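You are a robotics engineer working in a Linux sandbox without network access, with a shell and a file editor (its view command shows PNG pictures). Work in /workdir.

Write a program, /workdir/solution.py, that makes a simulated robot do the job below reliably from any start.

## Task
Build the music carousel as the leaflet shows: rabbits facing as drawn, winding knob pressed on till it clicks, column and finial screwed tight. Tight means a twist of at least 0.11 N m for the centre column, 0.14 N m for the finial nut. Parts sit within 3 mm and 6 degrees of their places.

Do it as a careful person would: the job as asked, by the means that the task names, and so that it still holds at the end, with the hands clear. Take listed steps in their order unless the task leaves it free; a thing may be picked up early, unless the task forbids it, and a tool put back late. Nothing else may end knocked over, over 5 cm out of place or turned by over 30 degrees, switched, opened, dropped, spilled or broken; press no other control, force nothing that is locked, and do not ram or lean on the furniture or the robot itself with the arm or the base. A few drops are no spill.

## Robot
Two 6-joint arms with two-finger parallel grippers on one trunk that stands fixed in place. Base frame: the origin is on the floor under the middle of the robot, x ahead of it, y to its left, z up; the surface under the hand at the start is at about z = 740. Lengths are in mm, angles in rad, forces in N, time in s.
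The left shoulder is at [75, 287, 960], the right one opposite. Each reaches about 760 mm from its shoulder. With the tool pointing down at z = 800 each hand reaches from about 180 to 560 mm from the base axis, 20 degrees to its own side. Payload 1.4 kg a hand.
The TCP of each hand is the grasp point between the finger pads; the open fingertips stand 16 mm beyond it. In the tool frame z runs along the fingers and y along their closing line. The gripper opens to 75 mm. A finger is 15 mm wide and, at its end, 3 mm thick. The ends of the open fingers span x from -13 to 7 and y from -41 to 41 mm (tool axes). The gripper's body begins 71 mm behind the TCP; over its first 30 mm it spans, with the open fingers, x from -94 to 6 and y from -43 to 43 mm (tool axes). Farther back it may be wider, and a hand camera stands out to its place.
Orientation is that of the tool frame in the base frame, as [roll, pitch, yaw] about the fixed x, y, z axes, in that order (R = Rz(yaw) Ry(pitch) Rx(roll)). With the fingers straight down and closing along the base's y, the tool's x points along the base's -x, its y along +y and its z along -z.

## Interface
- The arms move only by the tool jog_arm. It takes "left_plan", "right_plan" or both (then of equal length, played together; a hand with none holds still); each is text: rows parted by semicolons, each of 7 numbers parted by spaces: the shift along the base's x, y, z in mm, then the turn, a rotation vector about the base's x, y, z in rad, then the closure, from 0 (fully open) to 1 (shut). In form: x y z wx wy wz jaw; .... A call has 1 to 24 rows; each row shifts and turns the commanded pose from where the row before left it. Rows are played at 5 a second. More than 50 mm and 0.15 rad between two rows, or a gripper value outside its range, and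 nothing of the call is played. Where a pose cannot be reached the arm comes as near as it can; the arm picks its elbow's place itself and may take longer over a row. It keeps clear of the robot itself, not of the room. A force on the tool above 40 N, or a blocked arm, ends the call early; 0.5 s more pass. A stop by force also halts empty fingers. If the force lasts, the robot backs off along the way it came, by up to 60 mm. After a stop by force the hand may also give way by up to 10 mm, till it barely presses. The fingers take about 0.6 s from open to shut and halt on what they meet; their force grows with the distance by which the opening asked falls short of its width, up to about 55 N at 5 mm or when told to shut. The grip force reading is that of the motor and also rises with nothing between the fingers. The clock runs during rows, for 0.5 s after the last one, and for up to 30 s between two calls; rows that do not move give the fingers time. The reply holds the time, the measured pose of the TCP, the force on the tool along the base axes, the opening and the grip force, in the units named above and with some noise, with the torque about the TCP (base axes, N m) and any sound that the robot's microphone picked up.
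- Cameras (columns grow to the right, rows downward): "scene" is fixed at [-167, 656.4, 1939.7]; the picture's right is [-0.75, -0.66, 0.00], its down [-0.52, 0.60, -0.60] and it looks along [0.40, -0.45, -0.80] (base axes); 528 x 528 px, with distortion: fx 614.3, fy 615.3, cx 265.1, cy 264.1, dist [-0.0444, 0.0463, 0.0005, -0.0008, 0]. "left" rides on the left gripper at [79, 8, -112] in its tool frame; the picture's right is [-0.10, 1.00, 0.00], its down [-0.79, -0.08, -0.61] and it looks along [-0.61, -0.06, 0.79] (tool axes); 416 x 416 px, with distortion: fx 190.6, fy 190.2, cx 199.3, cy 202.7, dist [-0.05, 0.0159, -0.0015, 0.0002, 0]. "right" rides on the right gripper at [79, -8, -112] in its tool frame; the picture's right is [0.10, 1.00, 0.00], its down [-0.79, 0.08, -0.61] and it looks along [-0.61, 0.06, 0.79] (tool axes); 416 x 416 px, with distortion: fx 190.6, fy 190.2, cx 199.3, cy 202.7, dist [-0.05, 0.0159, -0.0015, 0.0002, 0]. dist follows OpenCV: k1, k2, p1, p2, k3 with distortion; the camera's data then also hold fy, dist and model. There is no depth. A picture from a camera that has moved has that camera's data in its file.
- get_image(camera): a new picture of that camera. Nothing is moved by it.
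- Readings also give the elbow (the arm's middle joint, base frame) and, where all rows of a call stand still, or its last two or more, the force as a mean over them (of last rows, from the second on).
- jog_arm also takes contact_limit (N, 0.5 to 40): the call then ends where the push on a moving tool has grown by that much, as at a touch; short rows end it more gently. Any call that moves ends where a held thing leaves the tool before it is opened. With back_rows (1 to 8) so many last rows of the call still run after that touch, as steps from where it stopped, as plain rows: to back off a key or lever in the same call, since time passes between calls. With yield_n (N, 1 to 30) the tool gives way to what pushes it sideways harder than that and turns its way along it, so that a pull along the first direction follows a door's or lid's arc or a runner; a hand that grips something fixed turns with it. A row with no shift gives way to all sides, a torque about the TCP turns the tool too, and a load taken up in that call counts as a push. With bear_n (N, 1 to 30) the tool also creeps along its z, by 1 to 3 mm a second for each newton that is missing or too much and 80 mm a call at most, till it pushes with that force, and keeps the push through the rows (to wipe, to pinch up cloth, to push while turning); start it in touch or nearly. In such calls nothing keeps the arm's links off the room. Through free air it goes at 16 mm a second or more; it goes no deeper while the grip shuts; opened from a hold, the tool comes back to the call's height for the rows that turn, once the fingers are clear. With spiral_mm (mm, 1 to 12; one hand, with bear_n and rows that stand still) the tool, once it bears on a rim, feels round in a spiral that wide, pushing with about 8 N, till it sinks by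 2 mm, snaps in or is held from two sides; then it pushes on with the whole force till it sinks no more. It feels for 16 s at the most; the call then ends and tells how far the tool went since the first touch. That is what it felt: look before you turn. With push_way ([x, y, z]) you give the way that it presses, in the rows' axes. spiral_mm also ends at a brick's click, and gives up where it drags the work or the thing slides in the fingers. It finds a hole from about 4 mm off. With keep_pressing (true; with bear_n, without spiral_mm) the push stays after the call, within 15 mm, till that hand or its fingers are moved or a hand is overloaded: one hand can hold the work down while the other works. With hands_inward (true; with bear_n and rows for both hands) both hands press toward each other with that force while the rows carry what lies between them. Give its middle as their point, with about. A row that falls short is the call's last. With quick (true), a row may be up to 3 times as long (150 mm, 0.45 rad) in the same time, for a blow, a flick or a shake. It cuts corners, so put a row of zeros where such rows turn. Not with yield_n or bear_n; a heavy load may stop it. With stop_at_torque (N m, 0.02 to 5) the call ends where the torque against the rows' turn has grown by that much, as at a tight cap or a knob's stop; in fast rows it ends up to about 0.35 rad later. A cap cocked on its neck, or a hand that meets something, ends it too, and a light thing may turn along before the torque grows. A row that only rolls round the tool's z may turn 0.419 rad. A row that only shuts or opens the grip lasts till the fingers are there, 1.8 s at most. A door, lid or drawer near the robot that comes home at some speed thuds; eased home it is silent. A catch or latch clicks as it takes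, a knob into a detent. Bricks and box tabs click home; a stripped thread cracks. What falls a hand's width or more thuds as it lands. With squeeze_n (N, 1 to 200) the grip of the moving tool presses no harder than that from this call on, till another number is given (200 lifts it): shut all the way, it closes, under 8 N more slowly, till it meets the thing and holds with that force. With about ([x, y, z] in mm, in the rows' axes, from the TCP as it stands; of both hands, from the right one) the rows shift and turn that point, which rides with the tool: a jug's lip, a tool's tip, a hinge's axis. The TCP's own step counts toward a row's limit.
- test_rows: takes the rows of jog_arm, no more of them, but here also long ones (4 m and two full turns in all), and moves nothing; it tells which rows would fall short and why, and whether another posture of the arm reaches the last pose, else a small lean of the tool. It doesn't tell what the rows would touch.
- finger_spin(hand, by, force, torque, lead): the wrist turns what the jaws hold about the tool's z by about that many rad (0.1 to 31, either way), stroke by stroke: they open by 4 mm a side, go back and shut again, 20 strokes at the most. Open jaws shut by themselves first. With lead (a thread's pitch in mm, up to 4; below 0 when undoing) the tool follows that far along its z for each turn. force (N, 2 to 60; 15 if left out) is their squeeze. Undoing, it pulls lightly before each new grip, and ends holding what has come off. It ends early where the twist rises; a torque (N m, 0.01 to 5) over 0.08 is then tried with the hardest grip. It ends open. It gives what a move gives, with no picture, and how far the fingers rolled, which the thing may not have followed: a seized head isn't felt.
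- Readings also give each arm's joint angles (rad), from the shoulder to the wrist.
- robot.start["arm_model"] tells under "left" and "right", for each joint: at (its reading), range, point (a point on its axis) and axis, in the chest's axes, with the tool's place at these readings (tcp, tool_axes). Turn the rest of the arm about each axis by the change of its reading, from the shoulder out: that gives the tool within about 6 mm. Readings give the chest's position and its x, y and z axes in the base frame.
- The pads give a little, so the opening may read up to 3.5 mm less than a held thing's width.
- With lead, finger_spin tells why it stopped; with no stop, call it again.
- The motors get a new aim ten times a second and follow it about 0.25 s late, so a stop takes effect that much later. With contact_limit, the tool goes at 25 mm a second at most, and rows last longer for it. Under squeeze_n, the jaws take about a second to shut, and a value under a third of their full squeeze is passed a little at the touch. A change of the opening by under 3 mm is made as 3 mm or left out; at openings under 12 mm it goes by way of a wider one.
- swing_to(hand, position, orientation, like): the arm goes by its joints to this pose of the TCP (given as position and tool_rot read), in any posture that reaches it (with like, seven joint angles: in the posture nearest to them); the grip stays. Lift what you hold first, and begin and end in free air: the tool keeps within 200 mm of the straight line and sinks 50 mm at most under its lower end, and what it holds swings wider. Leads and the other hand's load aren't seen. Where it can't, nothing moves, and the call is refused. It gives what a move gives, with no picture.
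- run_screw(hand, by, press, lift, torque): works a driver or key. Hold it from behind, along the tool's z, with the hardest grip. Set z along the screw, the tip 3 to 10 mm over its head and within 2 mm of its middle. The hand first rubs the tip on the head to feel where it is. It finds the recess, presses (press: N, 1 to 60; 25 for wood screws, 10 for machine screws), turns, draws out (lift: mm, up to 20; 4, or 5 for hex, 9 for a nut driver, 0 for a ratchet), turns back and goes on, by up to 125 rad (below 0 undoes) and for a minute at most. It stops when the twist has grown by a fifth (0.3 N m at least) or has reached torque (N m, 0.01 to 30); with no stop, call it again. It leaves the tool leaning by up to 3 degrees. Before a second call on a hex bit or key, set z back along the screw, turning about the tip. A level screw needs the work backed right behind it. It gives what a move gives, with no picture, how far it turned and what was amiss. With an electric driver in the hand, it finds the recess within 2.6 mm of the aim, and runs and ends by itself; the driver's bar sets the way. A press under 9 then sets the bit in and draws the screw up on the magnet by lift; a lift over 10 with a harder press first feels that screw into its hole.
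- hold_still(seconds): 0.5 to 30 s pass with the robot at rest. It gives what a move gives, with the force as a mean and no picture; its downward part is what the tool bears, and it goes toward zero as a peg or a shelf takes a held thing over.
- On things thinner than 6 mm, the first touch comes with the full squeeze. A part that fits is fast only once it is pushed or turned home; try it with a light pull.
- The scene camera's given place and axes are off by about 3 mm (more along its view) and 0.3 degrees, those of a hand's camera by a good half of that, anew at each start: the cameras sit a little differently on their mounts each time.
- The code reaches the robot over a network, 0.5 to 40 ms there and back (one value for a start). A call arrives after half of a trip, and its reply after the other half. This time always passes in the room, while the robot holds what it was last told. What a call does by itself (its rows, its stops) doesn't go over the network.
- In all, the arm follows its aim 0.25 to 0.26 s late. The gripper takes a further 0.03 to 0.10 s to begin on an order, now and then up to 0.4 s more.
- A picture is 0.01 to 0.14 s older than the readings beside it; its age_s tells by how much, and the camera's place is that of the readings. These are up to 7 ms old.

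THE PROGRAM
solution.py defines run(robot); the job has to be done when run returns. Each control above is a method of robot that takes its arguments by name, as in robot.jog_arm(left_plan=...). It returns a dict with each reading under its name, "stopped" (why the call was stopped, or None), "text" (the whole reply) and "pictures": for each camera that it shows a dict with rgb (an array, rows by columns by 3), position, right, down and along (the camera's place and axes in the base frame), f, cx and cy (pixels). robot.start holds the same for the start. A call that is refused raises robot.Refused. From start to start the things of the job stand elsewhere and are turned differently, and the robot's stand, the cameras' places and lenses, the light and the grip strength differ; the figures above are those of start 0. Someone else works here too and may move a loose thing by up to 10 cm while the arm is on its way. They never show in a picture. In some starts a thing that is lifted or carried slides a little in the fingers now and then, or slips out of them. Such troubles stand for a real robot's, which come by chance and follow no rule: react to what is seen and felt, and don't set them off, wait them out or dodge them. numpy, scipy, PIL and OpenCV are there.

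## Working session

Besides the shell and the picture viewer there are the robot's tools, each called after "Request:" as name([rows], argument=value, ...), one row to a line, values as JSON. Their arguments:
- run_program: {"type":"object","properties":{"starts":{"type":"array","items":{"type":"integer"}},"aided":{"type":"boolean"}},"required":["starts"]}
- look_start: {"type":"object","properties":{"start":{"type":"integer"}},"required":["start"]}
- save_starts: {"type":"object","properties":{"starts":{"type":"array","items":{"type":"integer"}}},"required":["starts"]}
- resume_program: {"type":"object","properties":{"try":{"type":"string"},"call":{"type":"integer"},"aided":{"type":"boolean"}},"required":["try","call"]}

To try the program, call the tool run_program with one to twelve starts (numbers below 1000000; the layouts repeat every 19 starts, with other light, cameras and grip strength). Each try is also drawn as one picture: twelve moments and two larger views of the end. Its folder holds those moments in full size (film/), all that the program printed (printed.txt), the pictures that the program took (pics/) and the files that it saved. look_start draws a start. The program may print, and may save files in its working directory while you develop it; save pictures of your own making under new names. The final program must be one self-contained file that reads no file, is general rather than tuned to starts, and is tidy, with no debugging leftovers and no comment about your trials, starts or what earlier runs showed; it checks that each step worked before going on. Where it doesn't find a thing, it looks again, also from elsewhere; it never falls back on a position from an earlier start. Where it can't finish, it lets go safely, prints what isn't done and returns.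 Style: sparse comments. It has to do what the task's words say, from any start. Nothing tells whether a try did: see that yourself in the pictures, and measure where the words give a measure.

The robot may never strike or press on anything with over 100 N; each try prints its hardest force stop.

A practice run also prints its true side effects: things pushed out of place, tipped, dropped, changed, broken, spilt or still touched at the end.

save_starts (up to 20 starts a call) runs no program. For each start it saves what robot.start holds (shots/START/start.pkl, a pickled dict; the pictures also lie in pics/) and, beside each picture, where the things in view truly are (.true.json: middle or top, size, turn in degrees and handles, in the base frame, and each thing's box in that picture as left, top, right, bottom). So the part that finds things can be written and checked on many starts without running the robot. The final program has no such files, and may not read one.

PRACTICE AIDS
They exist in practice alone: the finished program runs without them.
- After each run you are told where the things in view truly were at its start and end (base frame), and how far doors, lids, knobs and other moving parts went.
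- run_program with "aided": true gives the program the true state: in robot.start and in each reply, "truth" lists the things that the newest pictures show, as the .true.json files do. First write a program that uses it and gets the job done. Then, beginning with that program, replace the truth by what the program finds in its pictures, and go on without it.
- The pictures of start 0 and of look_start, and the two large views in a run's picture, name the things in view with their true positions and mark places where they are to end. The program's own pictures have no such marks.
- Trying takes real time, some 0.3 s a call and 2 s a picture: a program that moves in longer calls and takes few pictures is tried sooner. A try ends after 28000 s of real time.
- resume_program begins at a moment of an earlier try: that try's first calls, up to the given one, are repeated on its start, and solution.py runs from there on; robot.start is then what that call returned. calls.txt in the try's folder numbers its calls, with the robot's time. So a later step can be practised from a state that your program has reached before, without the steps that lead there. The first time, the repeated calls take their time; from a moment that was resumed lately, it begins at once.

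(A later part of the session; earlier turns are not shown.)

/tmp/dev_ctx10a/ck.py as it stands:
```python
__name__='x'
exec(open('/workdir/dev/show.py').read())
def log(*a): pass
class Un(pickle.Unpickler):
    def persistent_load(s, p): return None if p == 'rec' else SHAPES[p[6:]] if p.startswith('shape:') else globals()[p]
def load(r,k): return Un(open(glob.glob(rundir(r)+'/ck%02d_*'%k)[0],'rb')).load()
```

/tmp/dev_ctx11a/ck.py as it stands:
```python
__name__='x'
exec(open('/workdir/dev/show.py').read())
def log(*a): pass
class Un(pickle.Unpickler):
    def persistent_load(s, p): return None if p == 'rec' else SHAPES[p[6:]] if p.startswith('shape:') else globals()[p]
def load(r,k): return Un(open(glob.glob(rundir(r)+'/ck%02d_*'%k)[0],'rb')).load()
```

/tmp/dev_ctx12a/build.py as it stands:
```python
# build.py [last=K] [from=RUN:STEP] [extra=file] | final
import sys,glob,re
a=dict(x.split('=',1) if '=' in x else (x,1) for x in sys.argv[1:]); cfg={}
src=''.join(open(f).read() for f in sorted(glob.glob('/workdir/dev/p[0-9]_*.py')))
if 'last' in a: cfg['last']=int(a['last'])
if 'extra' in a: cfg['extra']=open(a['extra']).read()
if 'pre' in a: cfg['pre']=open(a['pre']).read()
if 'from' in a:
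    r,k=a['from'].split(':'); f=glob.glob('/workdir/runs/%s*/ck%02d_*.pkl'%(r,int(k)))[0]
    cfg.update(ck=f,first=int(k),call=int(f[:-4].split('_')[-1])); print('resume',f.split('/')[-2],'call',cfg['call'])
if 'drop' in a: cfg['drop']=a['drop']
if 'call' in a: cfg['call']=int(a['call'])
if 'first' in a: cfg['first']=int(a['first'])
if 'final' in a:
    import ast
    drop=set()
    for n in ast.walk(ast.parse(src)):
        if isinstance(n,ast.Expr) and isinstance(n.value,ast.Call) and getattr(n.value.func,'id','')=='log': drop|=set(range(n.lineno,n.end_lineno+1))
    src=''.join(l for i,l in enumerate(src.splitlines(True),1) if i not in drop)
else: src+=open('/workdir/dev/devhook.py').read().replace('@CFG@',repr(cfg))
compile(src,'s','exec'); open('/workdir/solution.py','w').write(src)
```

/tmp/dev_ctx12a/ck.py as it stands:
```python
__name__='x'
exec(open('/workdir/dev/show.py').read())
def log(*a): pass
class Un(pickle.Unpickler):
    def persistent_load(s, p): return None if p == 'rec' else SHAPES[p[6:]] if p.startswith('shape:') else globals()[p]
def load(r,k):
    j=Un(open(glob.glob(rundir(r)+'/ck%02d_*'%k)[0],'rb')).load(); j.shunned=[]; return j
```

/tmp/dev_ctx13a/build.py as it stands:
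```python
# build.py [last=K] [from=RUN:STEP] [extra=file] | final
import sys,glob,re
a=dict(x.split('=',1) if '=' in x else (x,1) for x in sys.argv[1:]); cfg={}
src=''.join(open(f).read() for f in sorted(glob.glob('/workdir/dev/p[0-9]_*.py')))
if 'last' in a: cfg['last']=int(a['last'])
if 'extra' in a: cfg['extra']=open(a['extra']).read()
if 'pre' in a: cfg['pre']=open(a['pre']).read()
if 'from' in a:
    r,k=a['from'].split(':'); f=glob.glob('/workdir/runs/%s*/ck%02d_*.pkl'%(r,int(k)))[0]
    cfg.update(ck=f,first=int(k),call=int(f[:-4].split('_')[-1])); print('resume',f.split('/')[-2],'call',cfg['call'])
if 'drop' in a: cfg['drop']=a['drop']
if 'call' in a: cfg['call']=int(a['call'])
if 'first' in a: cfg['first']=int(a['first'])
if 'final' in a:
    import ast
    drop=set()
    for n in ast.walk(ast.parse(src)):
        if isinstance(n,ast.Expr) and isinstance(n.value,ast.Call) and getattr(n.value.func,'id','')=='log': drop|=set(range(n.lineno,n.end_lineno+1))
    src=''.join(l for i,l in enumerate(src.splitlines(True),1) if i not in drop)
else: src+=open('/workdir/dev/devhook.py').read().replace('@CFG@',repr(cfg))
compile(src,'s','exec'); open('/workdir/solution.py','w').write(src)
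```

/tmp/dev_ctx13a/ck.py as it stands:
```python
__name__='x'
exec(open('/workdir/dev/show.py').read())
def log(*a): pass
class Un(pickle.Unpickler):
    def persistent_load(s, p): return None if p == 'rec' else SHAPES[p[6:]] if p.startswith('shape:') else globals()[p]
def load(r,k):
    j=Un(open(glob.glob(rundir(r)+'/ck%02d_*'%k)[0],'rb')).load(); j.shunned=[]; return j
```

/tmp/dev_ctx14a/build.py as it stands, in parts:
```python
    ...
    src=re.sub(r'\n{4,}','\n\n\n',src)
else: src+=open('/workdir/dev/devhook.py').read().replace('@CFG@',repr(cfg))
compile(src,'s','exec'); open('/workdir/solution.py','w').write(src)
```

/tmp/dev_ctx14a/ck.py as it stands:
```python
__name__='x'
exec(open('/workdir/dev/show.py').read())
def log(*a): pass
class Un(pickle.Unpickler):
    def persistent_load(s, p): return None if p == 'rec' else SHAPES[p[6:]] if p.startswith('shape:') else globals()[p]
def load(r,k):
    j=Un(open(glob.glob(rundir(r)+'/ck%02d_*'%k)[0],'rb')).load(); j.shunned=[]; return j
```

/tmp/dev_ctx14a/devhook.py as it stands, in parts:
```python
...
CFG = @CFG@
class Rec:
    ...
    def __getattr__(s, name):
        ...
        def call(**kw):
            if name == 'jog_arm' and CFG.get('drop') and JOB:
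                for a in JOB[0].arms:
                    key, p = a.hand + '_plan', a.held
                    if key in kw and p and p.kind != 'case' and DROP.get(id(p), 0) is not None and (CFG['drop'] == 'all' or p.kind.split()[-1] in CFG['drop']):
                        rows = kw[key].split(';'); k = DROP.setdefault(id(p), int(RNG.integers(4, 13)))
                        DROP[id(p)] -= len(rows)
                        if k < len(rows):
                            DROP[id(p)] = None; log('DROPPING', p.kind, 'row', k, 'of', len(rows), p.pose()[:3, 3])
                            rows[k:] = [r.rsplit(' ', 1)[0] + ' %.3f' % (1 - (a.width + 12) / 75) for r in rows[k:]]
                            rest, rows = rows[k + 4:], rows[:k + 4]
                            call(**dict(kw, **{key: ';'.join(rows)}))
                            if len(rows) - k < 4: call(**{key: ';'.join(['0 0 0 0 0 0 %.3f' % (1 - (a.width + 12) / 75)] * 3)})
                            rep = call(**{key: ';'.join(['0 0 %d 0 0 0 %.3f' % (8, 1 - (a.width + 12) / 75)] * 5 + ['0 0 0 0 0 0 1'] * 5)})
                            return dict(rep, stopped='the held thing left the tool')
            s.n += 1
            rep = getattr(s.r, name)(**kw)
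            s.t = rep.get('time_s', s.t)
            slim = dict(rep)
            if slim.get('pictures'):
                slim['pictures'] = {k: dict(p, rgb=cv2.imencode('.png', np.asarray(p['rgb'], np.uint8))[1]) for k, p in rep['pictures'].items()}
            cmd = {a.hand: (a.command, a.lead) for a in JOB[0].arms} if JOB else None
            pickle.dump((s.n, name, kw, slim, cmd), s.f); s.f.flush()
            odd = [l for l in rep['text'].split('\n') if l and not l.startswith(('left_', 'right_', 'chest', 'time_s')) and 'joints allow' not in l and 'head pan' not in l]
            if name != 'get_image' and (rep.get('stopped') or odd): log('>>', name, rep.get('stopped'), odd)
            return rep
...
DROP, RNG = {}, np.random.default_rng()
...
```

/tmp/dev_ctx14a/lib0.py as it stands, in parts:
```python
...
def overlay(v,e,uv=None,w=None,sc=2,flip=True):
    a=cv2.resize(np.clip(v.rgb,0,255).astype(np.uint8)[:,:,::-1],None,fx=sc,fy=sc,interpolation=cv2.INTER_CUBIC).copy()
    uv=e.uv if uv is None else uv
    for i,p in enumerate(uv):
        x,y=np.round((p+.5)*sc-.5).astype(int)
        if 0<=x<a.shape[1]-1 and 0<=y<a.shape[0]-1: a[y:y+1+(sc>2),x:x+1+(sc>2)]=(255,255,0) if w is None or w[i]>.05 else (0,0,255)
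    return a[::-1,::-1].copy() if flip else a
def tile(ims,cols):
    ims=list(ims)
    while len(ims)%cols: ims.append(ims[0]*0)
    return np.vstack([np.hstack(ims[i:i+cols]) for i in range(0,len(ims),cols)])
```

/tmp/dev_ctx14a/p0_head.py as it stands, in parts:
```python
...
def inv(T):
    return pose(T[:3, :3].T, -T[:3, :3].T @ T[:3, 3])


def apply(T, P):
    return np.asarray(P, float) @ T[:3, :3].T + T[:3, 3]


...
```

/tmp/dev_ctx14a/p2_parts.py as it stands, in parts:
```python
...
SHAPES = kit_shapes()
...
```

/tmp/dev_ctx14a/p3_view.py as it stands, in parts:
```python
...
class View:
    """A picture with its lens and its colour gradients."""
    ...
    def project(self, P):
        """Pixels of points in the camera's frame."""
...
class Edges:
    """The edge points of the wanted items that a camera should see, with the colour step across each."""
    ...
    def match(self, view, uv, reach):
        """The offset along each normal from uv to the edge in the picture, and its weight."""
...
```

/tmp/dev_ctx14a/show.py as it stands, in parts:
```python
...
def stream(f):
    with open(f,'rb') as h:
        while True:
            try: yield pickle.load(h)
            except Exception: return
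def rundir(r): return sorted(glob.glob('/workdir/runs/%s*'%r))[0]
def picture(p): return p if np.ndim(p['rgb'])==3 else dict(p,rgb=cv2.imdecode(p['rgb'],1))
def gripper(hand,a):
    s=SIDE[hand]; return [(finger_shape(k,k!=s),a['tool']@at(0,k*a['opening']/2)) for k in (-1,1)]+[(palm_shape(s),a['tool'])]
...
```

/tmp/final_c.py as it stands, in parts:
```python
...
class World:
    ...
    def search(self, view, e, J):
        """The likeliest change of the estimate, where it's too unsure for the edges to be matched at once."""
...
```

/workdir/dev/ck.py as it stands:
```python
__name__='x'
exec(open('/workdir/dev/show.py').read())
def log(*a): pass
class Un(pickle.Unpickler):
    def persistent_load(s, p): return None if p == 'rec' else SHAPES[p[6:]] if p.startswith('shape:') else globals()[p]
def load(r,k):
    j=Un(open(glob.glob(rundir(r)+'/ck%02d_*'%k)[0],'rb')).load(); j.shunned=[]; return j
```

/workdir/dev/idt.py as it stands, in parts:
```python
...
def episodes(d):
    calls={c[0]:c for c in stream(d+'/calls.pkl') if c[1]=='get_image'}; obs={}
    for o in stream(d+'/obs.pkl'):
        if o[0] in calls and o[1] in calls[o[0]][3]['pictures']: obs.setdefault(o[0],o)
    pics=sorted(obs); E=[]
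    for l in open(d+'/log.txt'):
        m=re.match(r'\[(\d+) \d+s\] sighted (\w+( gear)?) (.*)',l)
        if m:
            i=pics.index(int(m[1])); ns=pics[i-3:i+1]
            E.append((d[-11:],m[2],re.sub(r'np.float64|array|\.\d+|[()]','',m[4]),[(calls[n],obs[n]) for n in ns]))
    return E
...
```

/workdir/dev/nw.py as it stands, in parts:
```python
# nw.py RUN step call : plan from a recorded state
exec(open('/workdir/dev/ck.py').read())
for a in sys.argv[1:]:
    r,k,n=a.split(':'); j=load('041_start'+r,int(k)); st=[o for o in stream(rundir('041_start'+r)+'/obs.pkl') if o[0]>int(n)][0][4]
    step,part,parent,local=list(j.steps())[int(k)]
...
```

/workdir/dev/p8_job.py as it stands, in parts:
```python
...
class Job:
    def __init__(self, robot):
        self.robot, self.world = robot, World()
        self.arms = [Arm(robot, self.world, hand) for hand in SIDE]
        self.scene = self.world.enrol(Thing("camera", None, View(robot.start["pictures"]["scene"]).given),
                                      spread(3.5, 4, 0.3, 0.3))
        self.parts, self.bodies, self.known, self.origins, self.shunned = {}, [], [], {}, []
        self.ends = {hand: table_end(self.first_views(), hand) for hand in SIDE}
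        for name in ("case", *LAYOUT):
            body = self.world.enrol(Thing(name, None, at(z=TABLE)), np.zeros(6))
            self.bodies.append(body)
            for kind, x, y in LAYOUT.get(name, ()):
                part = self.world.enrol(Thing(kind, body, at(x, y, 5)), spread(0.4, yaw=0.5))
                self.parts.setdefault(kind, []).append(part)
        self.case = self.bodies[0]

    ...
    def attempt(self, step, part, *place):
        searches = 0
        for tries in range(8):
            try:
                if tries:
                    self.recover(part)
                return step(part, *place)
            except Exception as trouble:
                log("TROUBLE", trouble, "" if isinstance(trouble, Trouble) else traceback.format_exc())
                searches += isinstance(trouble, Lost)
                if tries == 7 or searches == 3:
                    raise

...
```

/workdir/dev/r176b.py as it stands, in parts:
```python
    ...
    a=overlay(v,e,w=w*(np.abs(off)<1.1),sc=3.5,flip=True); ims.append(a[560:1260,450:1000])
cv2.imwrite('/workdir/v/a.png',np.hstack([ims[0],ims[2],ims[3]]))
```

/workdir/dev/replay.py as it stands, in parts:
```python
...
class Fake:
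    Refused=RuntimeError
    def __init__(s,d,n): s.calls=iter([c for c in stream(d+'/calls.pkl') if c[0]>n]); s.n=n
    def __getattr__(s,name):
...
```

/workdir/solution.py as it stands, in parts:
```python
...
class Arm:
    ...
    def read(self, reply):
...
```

```bash
cd /workdir && python - <<'EOF'
s=open('dev/devhook.py').read()
a="                    if key in kw and p and p.kind != 'case' and DROP.get(id(p), 0) is not None and (CFG['drop'] == 'all' or"
assert a in s
s=s.replace(a,"                    if p and CFG['drop'] == 'some' and id(p) not in DROP: DROP[id(p)] = int(RNG.integers(4, 13)) if RNG.random() < 0.4 else None\n"+a.replace("== 'all'","in ('all', 'some')"))
open('dev/devhook.py','w').write(s)
EOF
python dev/build.py drop=some && sed -i 's/searches == 3/searches == 1/' solution.py
```

```text
(no output)
```

Request:
run_program(starts=[193,194,195,196,197,198,199,200,201,202])

```text
start 193: the program ran to its end; ended at 2792 s after 1259 calls; force stops 0; side effects: none; picture: runs/043_start193/film.png
truly, at the start (base frame, mm): music box case middle [525.0, 40.0, 785.0], turned -94.0 degrees; clockwork movement middle [381.0, 210.0, 773.0], turned -83.0 degrees; small gear middle [377.0, 285.0, 752.0], turned -83.0 degrees; large gear middle [372.0, 370.0, 752.0], turned -83.0 degrees; carousel deck middle [525.0, 393.0, 756.0], turned -83.0 degrees; carousel turntable middle [590.0, -230.0, 754.0], turned -90.0 degrees; little tree middle [574.0, 238.0, 769.0], turned -83.0 degrees; wooden rabbit middle [470.0, -200.0, 768.0], turned -90.0 degrees; brass pole middle [405.0, -200.0, 779.0], turned -90.0 degrees; wooden rabbit middle [470.0, -265.0, 768.0], turned -90.0 degrees; brass pole middle [405.0, -255.0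, 779.0], turned -90.0 degrees; wooden rabbit middle [470.0, -330.0, 768.0], turned -90.0 degrees; brass pole middle [405.0, -310.0, 779.0], turned -90.0 degrees; wooden rabbit middle [470.0, -395.0, 768.0], turned -90.0 degrees; brass pole middle [405.0, -365.0, 779.0], turned -90.0 degrees; striped canopy middle [590.0, -375.0, 762.0], turned -90.0 degrees
truly, at the end (base frame, mm): music box case middle [337.0, -11.0, 785.0], turned -89.0 degrees; carousel deck middle [336.0, -11.0, 789.0], turned -89.0 degrees; carousel turntable middle [338.0, -31.0, 809.0], turned -88.0 degrees; little tree middle [353.0, 63.0, 813.0], turned -119.0 degrees; little tree middle [390.0, 42.0, 813.0], turned -119.0 degrees; wooden rabbit middle [302.0, -32.0, 829.0], turned -88.0 degrees; brass pole middle [371.0, 5.0, 840.0], turned -44.0 degrees; brass pole middle [302.0, 2.0, 840.0], turned -43.0 degrees; wooden rabbit middle [545.0, -274.0, 758.0], turned -93.0 degrees; brass pole middle [304.0, -67.0, 840.0], turned -43.0 degrees; striped canopy middle [337.0, -31.0, 887.0], turned -92.0 degrees; winding knob middle [307.0, 46.0, 801.0], turned -145.0 degrees; centre column middle [337.0, -31.0, 867.0], turned -15.0 degrees; finial nut middle [337.0, -31.0, 918.0], turned -61.0 degrees; right carousel tray middle [515.0, -315.0, 748.0], turned -90.0 degrees
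given up there is no way to carry the rabbit

start 194: the program ran to its end; ended at 2906 s after 1327 calls; force stops 0; side effects: none; picture: runs/043_start194/film.png
truly, at the start (base frame, mm): music box case middle [552.0, 11.0, 785.0], turned -93.0 degrees; clockwork movement middle [384.0, 208.0, 773.0], turned -97.0 degrees; small gear middle [397.0, 282.0, 752.0], turned -97.0 degrees; large gear middle [412.0, 365.0, 752.0], turned -97.0 degrees; carousel deck middle [567.0, 352.0, 756.0], turned -97.0 degrees; carousel turntable middle [587.0, -229.0, 754.0], turned -88.0 degrees; little tree middle [508.0, 198.0, 769.0], turned -97.0 degrees; little tree middle [578.0, 189.0, 769.0], turned -97.0 degrees; wooden rabbit middle [466.0, -204.0, 768.0], turned -88.0 degrees; brass pole middle [401.0, -207.0, 779.0], turned -88.0 degrees; wooden rabbit middle [468.0, -269.0, 768.0], turned -88.0 degrees; brass pole middle [403.0, -262.0, 779.0], turned -88.0 degrees; wooden rabbit middle [471.0, -334.0, 768.0], turned -88.0 degrees; brass pole middle [405.0, -317.0, 779.0], turned -88.0 degrees; wooden rabbit middle [474.0, -399.0, 768.0], turned -88.0 degrees; brass pole middle [408.0, -372.0, 779.0], turned -88.0 degrees
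truly, at the end (base frame, mm): music box case middle [346.0, 2.0, 785.0], turned -86.0 degrees; carousel deck middle [347.0, 2.0, 789.0], turned -86.0 degrees; carousel turntable middle [348.0, -18.0, 809.0], turned -86.0 degrees; little tree middle [430.0, 53.0, 751.0], turned 170.0 degrees; little tree middle [398.0, 58.0, 813.0], turned -7.0 degrees; wooden rabbit middle [312.0, -20.0, 829.0], turned -86.0 degrees; brass pole middle [385.0, -51.0, 840.0], turned -53.0 degrees; wooden rabbit middle [350.0, -54.0, 829.0], turned 4.0 degrees; brass pole middle [380.0, 18.0, 840.0], turned -75.0 degrees; wooden rabbit middle [384.0, -17.0, 829.0], turned 93.0 degrees; brass pole middle [311.0, 14.0, 840.0], turned -42.0 degrees; wooden rabbit middle [346.0, 17.0, 829.0], turned -177.0 degrees; brass pole middle [316.0, -55.0, 840.0], turned -102.0 degrees; striped canopy middle [348.0, -18.0, 887.0], turned -86.0 degrees; winding knob middle [314.0, 58.0, 801.0], turned -144.0 degrees; centre column middle [348.0, -18.0, 867.0], turned -26.0 degrees
given up there is no way to carry the tree

start 195: the program ran to its end; ended at 2406 s after 1198 calls; force stops 0; side effects: none; picture: runs/043_start195/film.png
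truly, at the start (base frame, mm): music box case middle [560.0, 14.0, 785.0], turned -103.0 degrees; clockwork movement middle [387.0, 236.0, 773.0], turned -93.0 degrees; small gear middle [397.0, 311.0, 752.0], turned -93.0 degrees; large gear middle [407.0, 395.0, 752.0], turned -93.0 degrees; carousel deck middle [562.0, 391.0, 756.0], turned -93.0 degrees; carousel turntable middle [582.0, -225.0, 754.0], turned -89.0 degrees; little tree middle [512.0, 233.0, 769.0], turned -93.0 degrees; little tree middle [582.0, 229.0, 769.0], turned -93.0 degrees; wooden rabbit middle [462.0, -196.0, 768.0], turned -89.0 degrees; brass pole middle [397.0, -197.0, 779.0], turned -89.0 degrees; wooden rabbit middle [463.0, -261.0, 768.0], turned -89.0 degrees; brass pole middle [397.0, -252.0, 779.0], turned -89.0 degrees; wooden rabbit middle [463.0, -326.0, 768.0], turned -89.0 degrees; brass pole middle [398.0, -307.0, 779.0], turned -89.0 degrees; wooden rabbit middle [464.0, -391.0, 768.0], turned -89.0 degrees; brass pole middle [399.0, -362.0, 779.0], turned -89.0 degrees
truly, at the end (base frame, mm): music box case middle [368.0, 2.0, 785.0], turned -95.0 degrees; carousel deck middle [367.0, 2.0, 789.0], turned -95.0 degrees; carousel turntable middle [365.0, -18.0, 809.0], turned -93.0 degrees; little tree middle [392.0, 74.0, 813.0], turned -131.0 degrees; little tree middle [427.0, 49.0, 813.0], turned -125.0 degrees; wooden rabbit middle [329.0, -16.0, 829.0], turned -93.0 degrees; brass pole middle [398.0, -54.0, 840.0], turned -82.0 degrees; wooden rabbit middle [363.0, -54.0, 829.0], turned -3.0 degrees; brass pole middle [402.0, 15.0, 840.0], turned -36.0 degrees; wooden rabbit middle [401.0, -20.0, 829.0], turned 87.0 degrees; brass pole middle [333.0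, 19.0, 840.0], turned -29.0 degrees; wooden rabbit middle [367.0, 18.0, 829.0], turned 176.0 degrees; brass pole middle [329.0, -50.0, 840.0], turned 10.0 degrees; striped canopy middle [366.0, -17.0, 887.0], turned -97.0 degrees; winding knob middle [345.0, 62.0, 801.0], turned -161.0 degrees; centre column middle [366.0, -18.0, 867.0], turned -35.0 degrees

start 196: the program ran to its end; ended at 2104 s after 1060 calls; force stops 0; side effects: none; picture: runs/043_start196/film.png
truly, at the start (base frame, mm): music box case middle [560.0, 25.0, 785.0], turned -78.0 degrees; clockwork movement middle [392.0, 207.0, 773.0], turned -90.0 degrees; small gear middle [397.0, 282.0, 752.0], turned -90.0 degrees; large gear middle [403.0, 367.0, 752.0], turned -90.0 degrees; carousel deck middle [558.0, 371.0, 756.0], turned -90.0 degrees; carousel turntable middle [590.0, -230.0, 754.0], turned -90.0 degrees; little tree middle [517.0, 211.0, 769.0], turned -90.0 degrees; little tree middle [587.0, 211.0, 769.0], turned -90.0 degrees; wooden rabbit middle [470.0, -200.0, 768.0], turned -90.0 degrees; brass pole middle [405.0, -200.0, 779.0], turned -90.0 degrees; wooden rabbit middle [470.0, -265.0, 768.0], turned -90.0 degrees; brass pole middle [405.0, -255.0, 779.0], turned -90.0 degrees; wooden rabbit middle [470.0, -330.0, 768.0], turned -90.0 degrees; brass pole middle [405.0, -310.0, 779.0], turned -90.0 degrees; wooden rabbit middle [470.0, -395.0, 768.0], turned -90.0 degrees; brass pole middle [405.0, -365.0, 779.0], turned -90.0 degrees
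truly, at the end (base frame, mm): music box case middle [355.0, -5.0, 785.0], turned -73.0 degrees; carousel deck middle [355.0, -5.0, 789.0], turned -73.0 degrees; carousel turntable middle [361.0, -24.0, 809.0], turned -74.0 degrees; little tree middle [350.0, 71.0, 813.0], turned -17.0 degrees; little tree middle [392.0, 61.0, 813.0], turned -102.0 degrees; wooden rabbit middle [326.0, -33.0, 829.0], turned -74.0 degrees; wooden rabbit middle [370.0, -59.0, 829.0], turned 16.0 degrees; brass pole middle [318.0, 0.0, 840.0], turned -27.0 degrees; brass pole middle [337.0, -67.0, 840.0], turned -88.0 degrees; striped canopy middle [361.0, -24.0, 887.0], turned -73.0 degrees; winding knob middle [311.0, 43.0, 801.0], turned -137.0 degrees; centre column middle [360.0, -24.0, 867.0], turned -13.0 degrees; finial nut middle [360.0, -24.0, 918.0], turned -50.0 degrees; right carousel tray middle [515.0, -315.0, 748.0], turned -90.0 degrees

start 197: the program ran to its end; ended at 2181 s after 1139 calls; force stops 0; side effects: none; picture: runs/043_start197/film.png
truly, at the start (base frame, mm): music box case middle [552.0, 13.0, 785.0], turned -80.0 degrees; clockwork movement middle [402.0, 236.0, 773.0], turned -92.0 degrees; small gear middle [409.0, 310.0, 752.0], turned -92.0 degrees; large gear middle [417.0, 395.0, 752.0], turned -92.0 degrees; carousel deck middle [573.0, 395.0, 756.0], turned -92.0 degrees; carousel turntable middle [587.0, -221.0, 754.0], turned -88.0 degrees; little tree middle [527.0, 236.0, 769.0], turned -92.0 degrees; little tree middle [597.0, 234.0, 769.0], turned -92.0 degrees; wooden rabbit middle [465.0, -196.0, 768.0], turned -88.0 degrees; brass pole middle [401.0, -199.0, 779.0], turned -88.0 degrees; wooden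 rabbit middle [468.0, -261.0, 768.0], turned -88.0 degrees; brass pole middle [403.0, -254.0, 779.0], turned -88.0 degrees; wooden rabbit middle [471.0, -326.0, 768.0], turned -88.0 degrees; brass pole middle [405.0, -309.0, 779.0], turned -88.0 degrees; wooden rabbit middle [473.0, -391.0, 768.0], turned -88.0 degrees; brass pole middle [407.0, -364.0, 779.0], turned -88.0 degrees
truly, at the end (base frame, mm): music box case middle [359.0, 3.0, 785.0], turned -75.0 degrees; carousel deck middle [359.0, 3.0, 789.0], turned -75.0 degrees; carousel turntable middle [365.0, -17.0, 809.0], turned -76.0 degrees; little tree middle [356.0, 79.0, 813.0], turned -134.0 degrees; little tree middle [398.0, 67.0, 813.0], turned -134.0 degrees; wooden rabbit middle [330.0, -25.0, 829.0], turned -76.0 degrees; brass pole middle [407.0, -42.0, 840.0], turned -22.0 degrees; wooden rabbit middle [373.0, -52.0, 829.0], turned 14.0 degrees; brass pole middle [390.0, 25.0, 840.0], turned -65.0 degrees; wooden rabbit middle [400.0, -9.0, 829.0], turned 104.0 degrees; brass pole middle [323.0, 8.0, 840.0], turned -35.0 degrees; wooden rabbit middle [356.0, 18.0, 829.0], turned -166.0 degrees; brass pole middle [339.0, -59.0, 840.0], turned -1.0 degrees; striped canopy middle [364.0, -17.0, 887.0], turned -76.0 degrees; winding knob middle [316.0, 52.0, 801.0], turned -130.0 degrees; centre column middle [365.0, -17.0, 867.0], turned -14.0 degrees

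start 198: the program ran to its end; ended at 2763 s after 1479 calls; force stops 0; side effects: none; picture: runs/043_start198/film.png
truly, at the start (base frame, mm): music box case middle [448.0, -321.0, 785.0], turned -74.0 degrees; clockwork movement middle [343.0, -99.0, 773.0], turned -89.0 degrees; small gear middle [346.0, -24.0, 752.0], turned -89.0 degrees; large gear middle [349.0, 62.0, 752.0], turned -89.0 degrees; carousel deck middle [504.0, 70.0, 756.0], turned -89.0 degrees; carousel turntable middle [533.0, -554.0, 754.0], turned -88.0 degrees; little tree middle [467.0, -91.0, 769.0], turned -89.0 degrees; little tree middle [537.0, -89.0, 769.0], turned -89.0 degrees; wooden rabbit middle [412.0, -528.0, 768.0], turned -88.0 degrees; brass pole middle [347.0, -530.0, 779.0], turned -88.0 degrees; wooden rabbit middle [414.0, -593.0, 768.0], turned -88.0 degrees; brass pole middle [349.0, -585.0, 779.0], turned -88.0 degrees; wooden rabbit middle [416.0, -658.0, 768.0], turned -88.0 degrees; brass pole middle [350.0, -640.0, 779.0], turned -88.0 degrees; wooden rabbit middle [418.0, -722.0, 768.0], turned -88.0 degrees; brass pole middle [352.0, -695.0, 779.0], turned -88.0 degrees
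truly, at the end (base frame, mm): music box case middle [448.0, -322.0, 785.0], turned -74.0 degrees; clockwork movement middle [406.0, -273.0, 776.0], turned -74.0 degrees; carousel deck middle [449.0, -321.0, 789.0], turned -74.0 degrees; carousel turntable middle [454.0, -341.0, 809.0], turned -74.0 degrees; little tree middle [446.0, -245.0, 813.0], turned -105.0 degrees; little tree middle [488.0, -257.0, 813.0], turned -99.0 degrees; striped canopy middle [453.0, -341.0, 887.0], turned -74.0 degrees; winding knob middle [406.0, -273.0, 801.0], turned 136.0 degrees; finial nut middle [453.0, -341.0, 918.0], turned -68.0 degrees; daisy t-shirt middle [532.0, 287.0, 784.0], its own corners (two of the hem, then the upper outer ends) [[540.0, 193.0, 743.0], [514.0, 297.0, 742.0], [661.0, 206.0, 752.0], [473.0, 218.0, 741.0]], the middle of its top edge [564.0, 397.0, 745.0], 12% lying open

start 199: the program ran to its end; ended at 2225 s after 1130 calls; force stops 0; side effects: none; picture: runs/043_start199/film.png
truly, at the start (base frame, mm): music box case middle [538.0, 32.0, 785.0], turned -86.0 degrees; clockwork movement middle [397.0, 209.0, 773.0], turned -91.0 degrees; small gear middle [403.0, 284.0, 752.0], turned -91.0 degrees; large gear middle [410.0, 369.0, 752.0], turned -91.0 degrees; carousel deck middle [565.0, 371.0, 756.0], turned -91.0 degrees; carousel turntable middle [592.0, -220.0, 754.0], turned -89.0 degrees; little tree middle [522.0, 212.0, 769.0], turned -91.0 degrees; little tree middle [592.0, 211.0, 769.0], turned -91.0 degrees; wooden rabbit middle [471.0, -192.0, 768.0], turned -89.0 degrees; brass pole middle [406.0, -193.0, 779.0], turned -89.0 degrees; wooden rabbit middle [472.0, -257.0, 768.0], turned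 -89.0 degrees; brass pole middle [407.0, -248.0, 779.0], turned -89.0 degrees; wooden rabbit middle [473.0, -322.0, 768.0], turned -89.0 degrees; brass pole middle [408.0, -303.0, 779.0], turned -89.0 degrees; wooden rabbit middle [474.0, -387.0, 768.0], turned -89.0 degrees; brass pole middle [408.0, -358.0, 779.0], turned -89.0 degrees
truly, at the end (base frame, mm): music box case middle [337.0, -5.0, 785.0], turned -81.0 degrees; carousel deck middle [336.0, -4.0, 789.0], turned -81.0 degrees; carousel turntable middle [340.0, -24.0, 809.0], turned -80.0 degrees; little tree middle [342.0, 71.0, 813.0], turned -113.0 degrees; little tree middle [382.0, 56.0, 813.0], turned -112.0 degrees; wooden rabbit middle [304.0, -30.0, 829.0], turned -79.0 degrees; wooden rabbit middle [345.0, -60.0, 829.0], turned 10.0 degrees; brass pole middle [367.0, 16.0, 840.0], turned -36.0 degrees; brass pole middle [299.0, 3.0, 840.0], turned -36.0 degrees; wooden rabbit middle [333.0, 11.0, 829.0], turned -170.0 degrees; striped canopy middle [340.0, -24.0, 887.0], turned -83.0 degrees; winding knob middle [299.0, 49.0, 801.0], turned -172.0 degrees; centre column middle [340.0, -24.0, 867.0], turned -20.0 degrees; finial nut middle [340.0, -24.0, 918.0], turned -79.0 degrees; right carousel tray middle [517.0, -306.0, 748.0], turned -89.0 degrees; left carousel tray middle [504.0, 322.0, 747.0], turned -91.0 degrees

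start 200: the program ran to its end; ended at 2053 s after 1076 calls; force stops 0; side effects: none; picture: runs/043_start200/film.png
truly, at the start (base frame, mm): music box case middle [525.0, 5.0, 785.0], turned -90.0 degrees; clockwork movement middle [353.0, 224.0, 773.0], turned -104.0 degrees; small gear middle [375.0, 295.0, 752.0], turned -104.0 degrees; large gear middle [400.0, 377.0, 752.0], turned -104.0 degrees; carousel deck middle [552.0, 345.0, 756.0], turned -104.0 degrees; carousel turntable middle [582.0, -222.0, 754.0], turned -90.0 degrees; little tree middle [475.0, 199.0, 769.0], turned -104.0 degrees; little tree middle [543.0, 182.0, 769.0], turned -104.0 degrees; wooden rabbit middle [462.0, -191.0, 768.0], turned -90.0 degrees; brass pole middle [397.0, -191.0, 779.0], turned -90.0 degrees; wooden rabbit middle [462.0, -256.0, 768.0], turned -90.0 degrees; brass pole middle [397.0, -246.0, 779.0], turned -90.0 degrees; wooden rabbit middle [461.0, -321.0, 768.0], turned -90.0 degrees; brass pole middle [396.0, -301.0, 779.0], turned -90.0 degrees; wooden rabbit middle [461.0, -386.0, 768.0], turned -90.0 degrees; brass pole middle [396.0, -356.0, 779.0], turned -90.0 degrees
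truly, at the end (base frame, mm): music box case middle [346.0, -7.0, 785.0], turned -84.0 degrees; carousel deck middle [346.0, -8.0, 789.0], turned -84.0 degrees; carousel turntable middle [348.0, -28.0, 809.0], turned -83.0 degrees; little tree middle [355.0, 68.0, 813.0], turned -39.0 degrees; little tree middle [395.0, 50.0, 813.0], turned -143.0 degrees; brass pole middle [378.0, 11.0, 840.0], turned -94.0 degrees; brass pole middle [309.0, 2.0, 840.0], turned -43.0 degrees; wooden rabbit middle [344.0, 8.0, 829.0], turned -173.0 degrees; brass pole middle [318.0, -67.0, 840.0], turned -103.0 degrees; striped canopy middle [348.0, -27.0, 887.0], turned -72.0 degrees; winding knob middle [311.0, 47.0, 801.0], turned -172.0 degrees; centre column middle [348.0, -27.0, 867.0], turned -17.0 degrees; finial nut middle [348.0, -27.0, 918.0], turned -85.0 degrees; right carousel tray middle [506.0, -307.0, 748.0], turned -90.0 degrees

start 201: the program ran to its end; ended at 2224 s after 1099 calls; force stops 0; side effects: none; picture: runs/043_start201/film.png
truly, at the start (base frame, mm): music box case middle [529.0, 20.0, 785.0], turned -87.0 degrees; clockwork movement middle [377.0, 226.0, 773.0], turned -99.0 degrees; small gear middle [394.0, 300.0, 752.0], turned -99.0 degrees; large gear middle [411.0, 383.0, 752.0], turned -99.0 degrees; carousel deck middle [565.0, 364.0, 756.0], turned -99.0 degrees; carousel turntable middle [589.0, -236.0, 754.0], turned -93.0 degrees; little tree middle [502.0, 212.0, 769.0], turned -99.0 degrees; little tree middle [571.0, 202.0, 769.0], turned -99.0 degrees; wooden rabbit middle [471.0, -199.0, 768.0], turned -93.0 degrees; brass pole middle [406.0, -196.0, 779.0], turned -93.0 degrees; wooden rabbit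 middle [467.0, -264.0, 768.0], turned -93.0 degrees; brass pole middle [403.0, -251.0, 779.0], turned -93.0 degrees; wooden rabbit middle [464.0, -329.0, 768.0], turned -93.0 degrees; brass pole middle [400.0, -306.0, 779.0], turned -93.0 degrees; wooden rabbit middle [461.0, -394.0, 768.0], turned -93.0 degrees; brass pole middle [397.0, -361.0, 779.0], turned -93.0 degrees
truly, at the end (base frame, mm): music box case middle [342.0, -16.0, 785.0], turned -82.0 degrees; carousel deck middle [342.0, -16.0, 789.0], turned -82.0 degrees; carousel turntable middle [345.0, -36.0, 809.0], turned -82.0 degrees; little tree middle [349.0, 60.0, 813.0], turned -123.0 degrees; little tree middle [389.0, 43.0, 813.0], turned -142.0 degrees; brass pole middle [375.0, 4.0, 840.0], turned -38.0 degrees; brass pole middle [306.0, -6.0, 840.0], turned -39.0 degrees; wooden rabbit middle [340.0, 0.0, 829.0], turned -172.0 degrees; striped canopy middle [345.0, -35.0, 887.0], turned -84.0 degrees; winding knob middle [307.0, 37.0, 801.0], turned -173.0 degrees; finial nut middle [345.0, -35.0, 918.0], turned -87.0 degrees; right carousel tray middle [510.0, -317.0, 748.0], turned -93.0 degrees

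start 202: the program ran to its end; ended at 2185 s after 1187 calls; force stops 0; side effects: none; picture: runs/043_start202/film.png
truly, at the start (base frame, mm): music box case middle [466.0, -312.0, 785.0], turned -110.0 degrees; clockwork movement middle [338.0, -96.0, 773.0], turned -90.0 degrees; small gear middle [343.0, -21.0, 752.0], turned -90.0 degrees; large gear middle [348.0, 64.0, 752.0], turned -90.0 degrees; carousel deck middle [503.0, 70.0, 756.0], turned -90.0 degrees; carousel turntable middle [544.0, -570.0, 754.0], turned -90.0 degrees; little tree middle [463.0, -90.0, 769.0], turned -90.0 degrees; little tree middle [533.0, -90.0, 769.0], turned -90.0 degrees; wooden rabbit middle [424.0, -540.0, 768.0], turned -90.0 degrees; brass pole middle [359.0, -540.0, 779.0], turned -90.0 degrees; wooden rabbit middle [424.0, -605.0, 768.0], turned -90.0 degrees; brass pole middle [359.0, -595.0, 779.0], turned -90.0 degrees; wooden rabbit middle [424.0, -670.0, 768.0], turned -90.0 degrees; brass pole middle [359.0, -650.0, 779.0], turned -90.0 degrees; wooden rabbit middle [424.0, -735.0, 768.0], turned -90.0 degrees; brass pole middle [359.0, -705.0, 779.0], turned -90.0 degrees
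truly, at the end (base frame, mm): music box case middle [466.0, -312.0, 785.0], turned -111.0 degrees; small gear middle [460.0, -280.0, 773.0], turned -105.0 degrees; large gear middle [459.0, -331.0, 773.0], turned -111.0 degrees; carousel deck middle [466.0, -313.0, 789.0], turned -110.0 degrees; carousel turntable middle [460.0, -331.0, 809.0], turned -109.0 degrees; little tree middle [509.0, -250.0, 813.0], turned -111.0 degrees; little tree middle [536.0, -283.0, 813.0], turned -110.0 degrees; striped canopy middle [459.0, -331.0, 887.0], turned -107.0 degrees; winding knob middle [460.0, -248.0, 801.0], turned 159.0 degrees; finial nut middle [459.0, -331.0, 918.0], turned -69.0 degrees; daisy t-shirt middle [532.0, 287.0, 784.0], its own corners (two of the hem, then the upper outer ends) [[540.0, 193.0, 743.0], [514.0, 297.0, 742.0], [661.0, 206.0, 752.0], [473.0, 218.0, 741.0]], the middle of its top edge [564.0, 397.0, 745.0], 12% lying open; left carousel tray middle [442.0, 19.0, 747.0], turned -90.0 degrees
```

```bash
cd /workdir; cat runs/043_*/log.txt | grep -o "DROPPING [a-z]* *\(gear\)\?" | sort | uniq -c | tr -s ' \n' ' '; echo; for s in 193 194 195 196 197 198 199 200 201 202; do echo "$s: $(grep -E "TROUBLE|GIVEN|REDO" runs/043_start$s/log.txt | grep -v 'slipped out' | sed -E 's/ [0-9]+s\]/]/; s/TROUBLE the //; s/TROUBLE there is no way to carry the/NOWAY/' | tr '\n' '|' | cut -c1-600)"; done
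```

```text
 5 DROPPING canopy 3 DROPPING column 4 DROPPING deck 3 DROPPING finial 3 DROPPING knob 7 DROPPING large gear 4 DROPPING movement 17 DROPPING pole 17 DROPPING rabbit 3 DROPPING small gear 7 DROPPING tree 1 DROPPING turntable 
193: [629] NOWAY rabbit |[667] NOWAY rabbit |[710] NOWAY rabbit |[760] NOWAY rabbit |[802] NOWAY rabbit |[848] NOWAY rabbit |[893] NOWAY rabbit |[893] GIVEN UP there is no way to carry the rabbit|
194: [220] NOWAY tree |[232] NOWAY tree |[245] NOWAY tree |[258] NOWAY tree |[271] NOWAY tree |[284] NOWAY tree |[297] NOWAY tree |[297] GIVEN UP there is no way to carry the tree|[833] rabbit is out of reach |[848] rabbit is out of reach |[862] rabbit is out of reach |
195: 
196: 
197: [586] rabbit doesn't go in |
198: [299] tree hasn't stayed where it was put |[880] rabbit doesn't go in |[984] rabbit doesn't go in |
199: [836] pole isn't between the fingers |
200: 
201: 
202: [105] small gear isn't where it was |[542] rabbit doesn't go in |[631] rabbit doesn't go in |
```

```bash
cd /workdir && f(){ awk -v a=$2 -v b=$3 '{n=substr($1,2)+0; if(n>=a&&n<=b)print}' runs/043_start$1/log.txt | grep -E "$4" | sed -E 's/array//g; s/np.float64//g; s/(\.[0-9])[0-9]+/\1/g; s/ +/ /g; s/ [0-9]+s\]/]/' | cut -c1-150; }; f 193 540 760 "sighted|way|DROP"; echo; f 194 195 232 "sighted|way|DROP"; f 194 815 880 "sighted|\] way|DROP"; echo;  f 197 450 500 "sighted|\] way|grip|held|down|stays|slid"; f 202 425 475 "sighted|\] way|grip|held|down|stays|slid"
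```

```text
[564] way rabbit 6.0 right [21. -0.3 0.8 1.5 0.9 -0.4 -1.9] [20.7 0.9 0.5 1.7 0.7 0.3 0.8]
[580] DROPPING rabbit row 6 of 24 [ 459.5 -404.9 764.9]
[595] sighted rabbit (([ 438.6, -361.4, 757.6 ]), (128.7))
[595] way rabbit 5.8 right [14. -0.2 0.6 1.9 0.5 0.2 0.8] [-21.8 -0.2 1.1 1.1 1. -0.4 1.4]
[629] sighted rabbit (([ 536.4, -268.3, 757.9 ]), (127.9))
[629] TROUBLE there is no way to carry the rabbit 
[640] sighted rabbit (([ 536.4, -268.1, 757.8]), (127.3))
[640] way rabbit 5.2 right [-15. 0.3 1.1 1.1 1. 0.3 -1.3] [19.7 0. 1. 1.2 1. -0.3 -1.6]
[667] sighted rabbit (([ 536.1, -266.3 , 757.7]), (127.9))
[667] TROUBLE there is no way to carry the rabbit 
[678] sighted rabbit (([ 535.8, -266.2, 757.9]), (127.6))
[678] way rabbit 5.2 right [-15. 0.3 1.1 1.1 1. 0.3 -1.3] [19.9 0. 1. 1.2 1. -0.3 -1.6]
[710] sighted rabbit (([ 535.8 , -266.0, 757.8]), (128.3))
[710] TROUBLE there is no way to carry the rabbit 
[721] sighted rabbit (([ 535.6, -265.9 , 757.8]), (127.3))
[721] way rabbit 4.6 right [14. 0.1 1. 1.2 1. 0.2 1.6] [-20.8 0.3 1. 1.2 1. 0.3 -1.3]
[760] sighted rabbit (([ 508.5, -258.1, 757.7]), (128.1))
[760] TROUBLE there is no way to carry the rabbit 

[210] sighted tree False
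[220] sighted tree (([433.7, 51.7, 751.3 ]), (79.5))
[220] TROUBLE there is no way to carry the tree 
[232] sighted tree (([433.7, 51.1, 751.1]), (89.5))
[232] TROUBLE there is no way to carry the tree 
[815] DROPPING rabbit row 1 of 24 [ 481.9 -401.3 761.4]
[830] sighted rabbit (([ 482.1, -399.9 , 767.9]), (1.9))
[830] way rabbit 7.0 right [22.8 -0.3 0.9 1.4 1. -0.4 -2. ] [21.2 0.9 0.6 1.6 0.7 0.3 0.8]
[845] sighted rabbit (([ 482.1, -399.8 , 768.0]), (2.7))
[845] way rabbit 7.0 right [23.7 -0.3 0.9 1.3 1.1 -0.4 -2. ] [21.1 0.9 0.6 1.6 0.8 0.3 0.8]
[859] sighted rabbit (([ 482.3, -399.6, 767.9]), (2.1))
[859] way rabbit 7.1 right [23.1 -0.3 0.9 1.3 1.1 -0.4 -2. ] [21.1 0.9 0.6 1.6 0.8 0.3 0.8]
[873] sighted rabbit (([ 482.3, -399.7, 767.8]), (1.5))
[873] way rabbit 6.9 right [22.4 -0.3 0.9 1.4 1. -0.4 -2. ] [21.1 0.9 0.6 1.6 0.8 0.3 0.8]

[451] stays rabbit 45.2 47.2 121.5 [-0.1 -0.0 1.6 0.1 0.0 -0.6 ]
[457] down [0.1 0.0 0.8] 0.4 (([-3.1, -0.4, 0.7]), 0.4)
[461] way rabbit 5.9 right [21. -0.3 0.8 1.5 1. -0.3 -1.9] [20.2 0.9 0.6 1.6 0.7 0.2 0.6]
[471] grip 9.2 10 [ 0.8 -0.1 -0.2 -0.1 0.3 -0.3] 0.5
[473] held 0.7 78.4 [ 0.6 -0.4 -0.4 0.4 0.2 -0.8] 9.2
[488] sighted rabbit (([ 461.7, -389.7, 768.2]), (27.6))
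[488] way rabbit 5.0 right [13.6 -0.3 0.5 2.2 0.1 -0.4 -1.9] [21.1 0.9 0.6 1.6 0.7 0.3 0.6]
[496] grip 9.2 10 [-0.5 -0.6 -4.3 1.7 -0.2 -3.1] 0.6
[498] held 0.6 76.9 [-0.3 -0.1 -4.3 0.2 -0.2 0.1] 9.2
[429] sighted rabbit (([ 412.0, -610.4, 769.2]), (23.7))
[429] way rabbit 3.8 right [10.4 -0.8 0.7 1.7 0.3 -0.1 0.8] [20.7 -0.2 0.4 2. 0.5 -0. 0.2]
[440] grip 9.4 10 [ 0.7 -0.5 -0.2 1.2 0.8 -1.5] 0.3
[442] held 0.4 115.0 [ 0.9 -0.3 -0.2 0.4 1. -0.5] 9.4
[444] stays rabbit 24.5 55.2 111.0 [ 0.6 0.1 6.9 0.2 -4.5 1.5]
[444] held 0.2 97.7 [ 0.8 -0.3 -0.3 0.4 0.9 -0.2] 9.4
[446] stays rabbit 37.4 51.8 92.6 [ 1.8 -0.1 7.1 0.5 -2.7 -0.5]
[449] stays rabbit 25.2 44.7 95.0 [-0.1 -0.0 8.0 0.1 -4.7 0.1]
[449] down [-0.7 -0.3 5.8] 0.2 (([-0.1, 2.5, 1.3]), 0.6)
[458] stays rabbit 39.0 63.0 99.1 [ 1.7 0.2 6. 0.0 -2.9 1.3]
[461] stays rabbit 35.4 46.9 100.8 [ 1.5 -0.0 8.3 0.0 -2.3 -0.6]
[461] down [ 0.8 -1.1 8.7] 0.3 (([-1.6, 1.9, 3.1]), 0.6)
[465] stays rabbit 23.0 54.3 101.0 [ 1.9 0.1 7.9 -0.0 -2.4 0.2]
[472] stays rabbit 35.4 52.2 109.1 [ 1.1 0.0 8.9 0.1 -2.4 -0.2]
[472] down [ 2.1 -1.3 9.0] 0.2 (([-1.6, 1.9, 7.3]), 0.6)
```

```bash
cd /workdir && grep -l "rabbit doesn't go in" runs/03[1-8]*/log.txt runs/04*/log.txt | tr '\n' ' '; cat > dev/cr.py <<'EOF'
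# cr.py RUN:n,n,n ... : tight crops round the fingertips, raw and with the model
exec(open('/workdir/dev/ck.py').read())
ims=[]
for a in sys.argv[1:]:
    r,ns=a.split(':'); d=rundir(r); want=[int(x) for x in ns.split(',')]
    calls={c[0]:c for c in stream(d+'/calls.pkl') if c[0] in want}; obs={o[0]:o for o in stream(d+'/obs.pkl') if o[0] in want}
    for n in want:
        _,hand,_,cam,st,_=obs[n]; v=View(picture(calls[n][3]['pictures'][hand]))
        items=[(SHAPES[k],T) for k,T,_,_ in st['things']]; m=len(items); items+=gripper(hand,st['arms'][hand])
        e=Edges(v,cam,items,range(m),3); off,w=e.match(v,e.uv,2); sc=4
        im=overlay(v,e,w=w*(np.abs(off)<1.1),sc=sc,flip=True); c=(416-v.project(apply(inv(cam)@st['arms'][hand]['tool'],[0,0,25])))*sc
        im=im[int(c[1])-160:int(c[1])+160,int(c[0])-130:int(c[0])+130].copy(); cv2.putText(im,r[-3:]+' '+str(n),(4,16),0,0.5,(0,255,255),2); ims.append(im)
cv2.imwrite('/workdir/v/a.png',tile(ims,6))
EOF
grep -n "" /dev/null; python - <<'EOF'
import re
for s,a,b in ((202,429,450),(197,488,512)):
    print(s,[int(l.split()[0]) for l in open(f'/workdir/runs/043_start{s}/calls.txt') if 'get_image' in l and a<=int(l.split()[0])<=b])
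EOF
```

```text
runs/031_start119/log.txt runs/031_start120/log.txt runs/041_start188/log.txt runs/043_start197/log.txt runs/043_start198/log.txt runs/043_start202/log.txt 202 [429, 431, 436, 438, 440, 442, 444, 446, 449]
197 [488, 491, 494, 496, 498, 501, 505, 509, 512]
```

```bash
cd /workdir && python dev/cr.py 043_start202:436,438,440,442,444,449 043_start197:491,494,496,498,501,509
```

```text
(no output)
```

View /workdir/v/a.png

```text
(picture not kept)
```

```bash
cd /workdir && cp /tmp/final_c.py solution.py && for d in runs/03[58]_* runs/04[13]_*; do python - "$d" <<'EOF'
import sys,re
L=open(sys.argv[1]+'/log.txt').read().splitlines(); out=[]
cuts=[i for i,l in enumerate(L) if '] way ' in l]+[len(L)]
for a,b in zip(cuts,cuts[1:]):
    S=L[a:b]; kind=S[0].split()[3]; downs=sum('] down' in l for l in S); bad=any("go in" in l for l in S)
    c=[]
    for l in S:
        m=re.search(r'stays \w+( gear)? ([\d.]+) ([\d.]+) ([\d.]+) \[(.*)\]',l)
        if m and 'tray' not in l and 'case' not in l:
            p,s,n=map(float,m.group(2,3,4))
            if s>1.8*p+2 and s>0.42*n: c.append('%.2f z%.0f'%(s/n,float(m[5].split()[2])))
    prev=[l for l in L[max(a-2,0):a] if 'sighted' in l]
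    if c or bad: print(sys.argv[1][5:],S[0].split()[0],kind,'downs',downs,'FAIL' if bad else 'ok',c[:3],'lean '+re.findall(r'\(([\d]+)\.\d+\)\)',prev[-1])[-1] if prev and 'False' not in prev[-1] else '')
EOF
done
```

```text
041_start188 [449 rabbit downs 1 ok ['0.53 z6'] lean 97
041_start188 [541 rabbit downs 9 FAIL [] lean 22
041_start189 [23 movement downs 0 ok ['0.48 z13'] 
043_start197 [488 rabbit downs 9 FAIL [] lean 27
043_start198 [769 rabbit downs 16 FAIL [] lean 24
043_start202 [429 rabbit downs 16 FAIL ['0.50 z7', '0.54 z8'] lean 23
```

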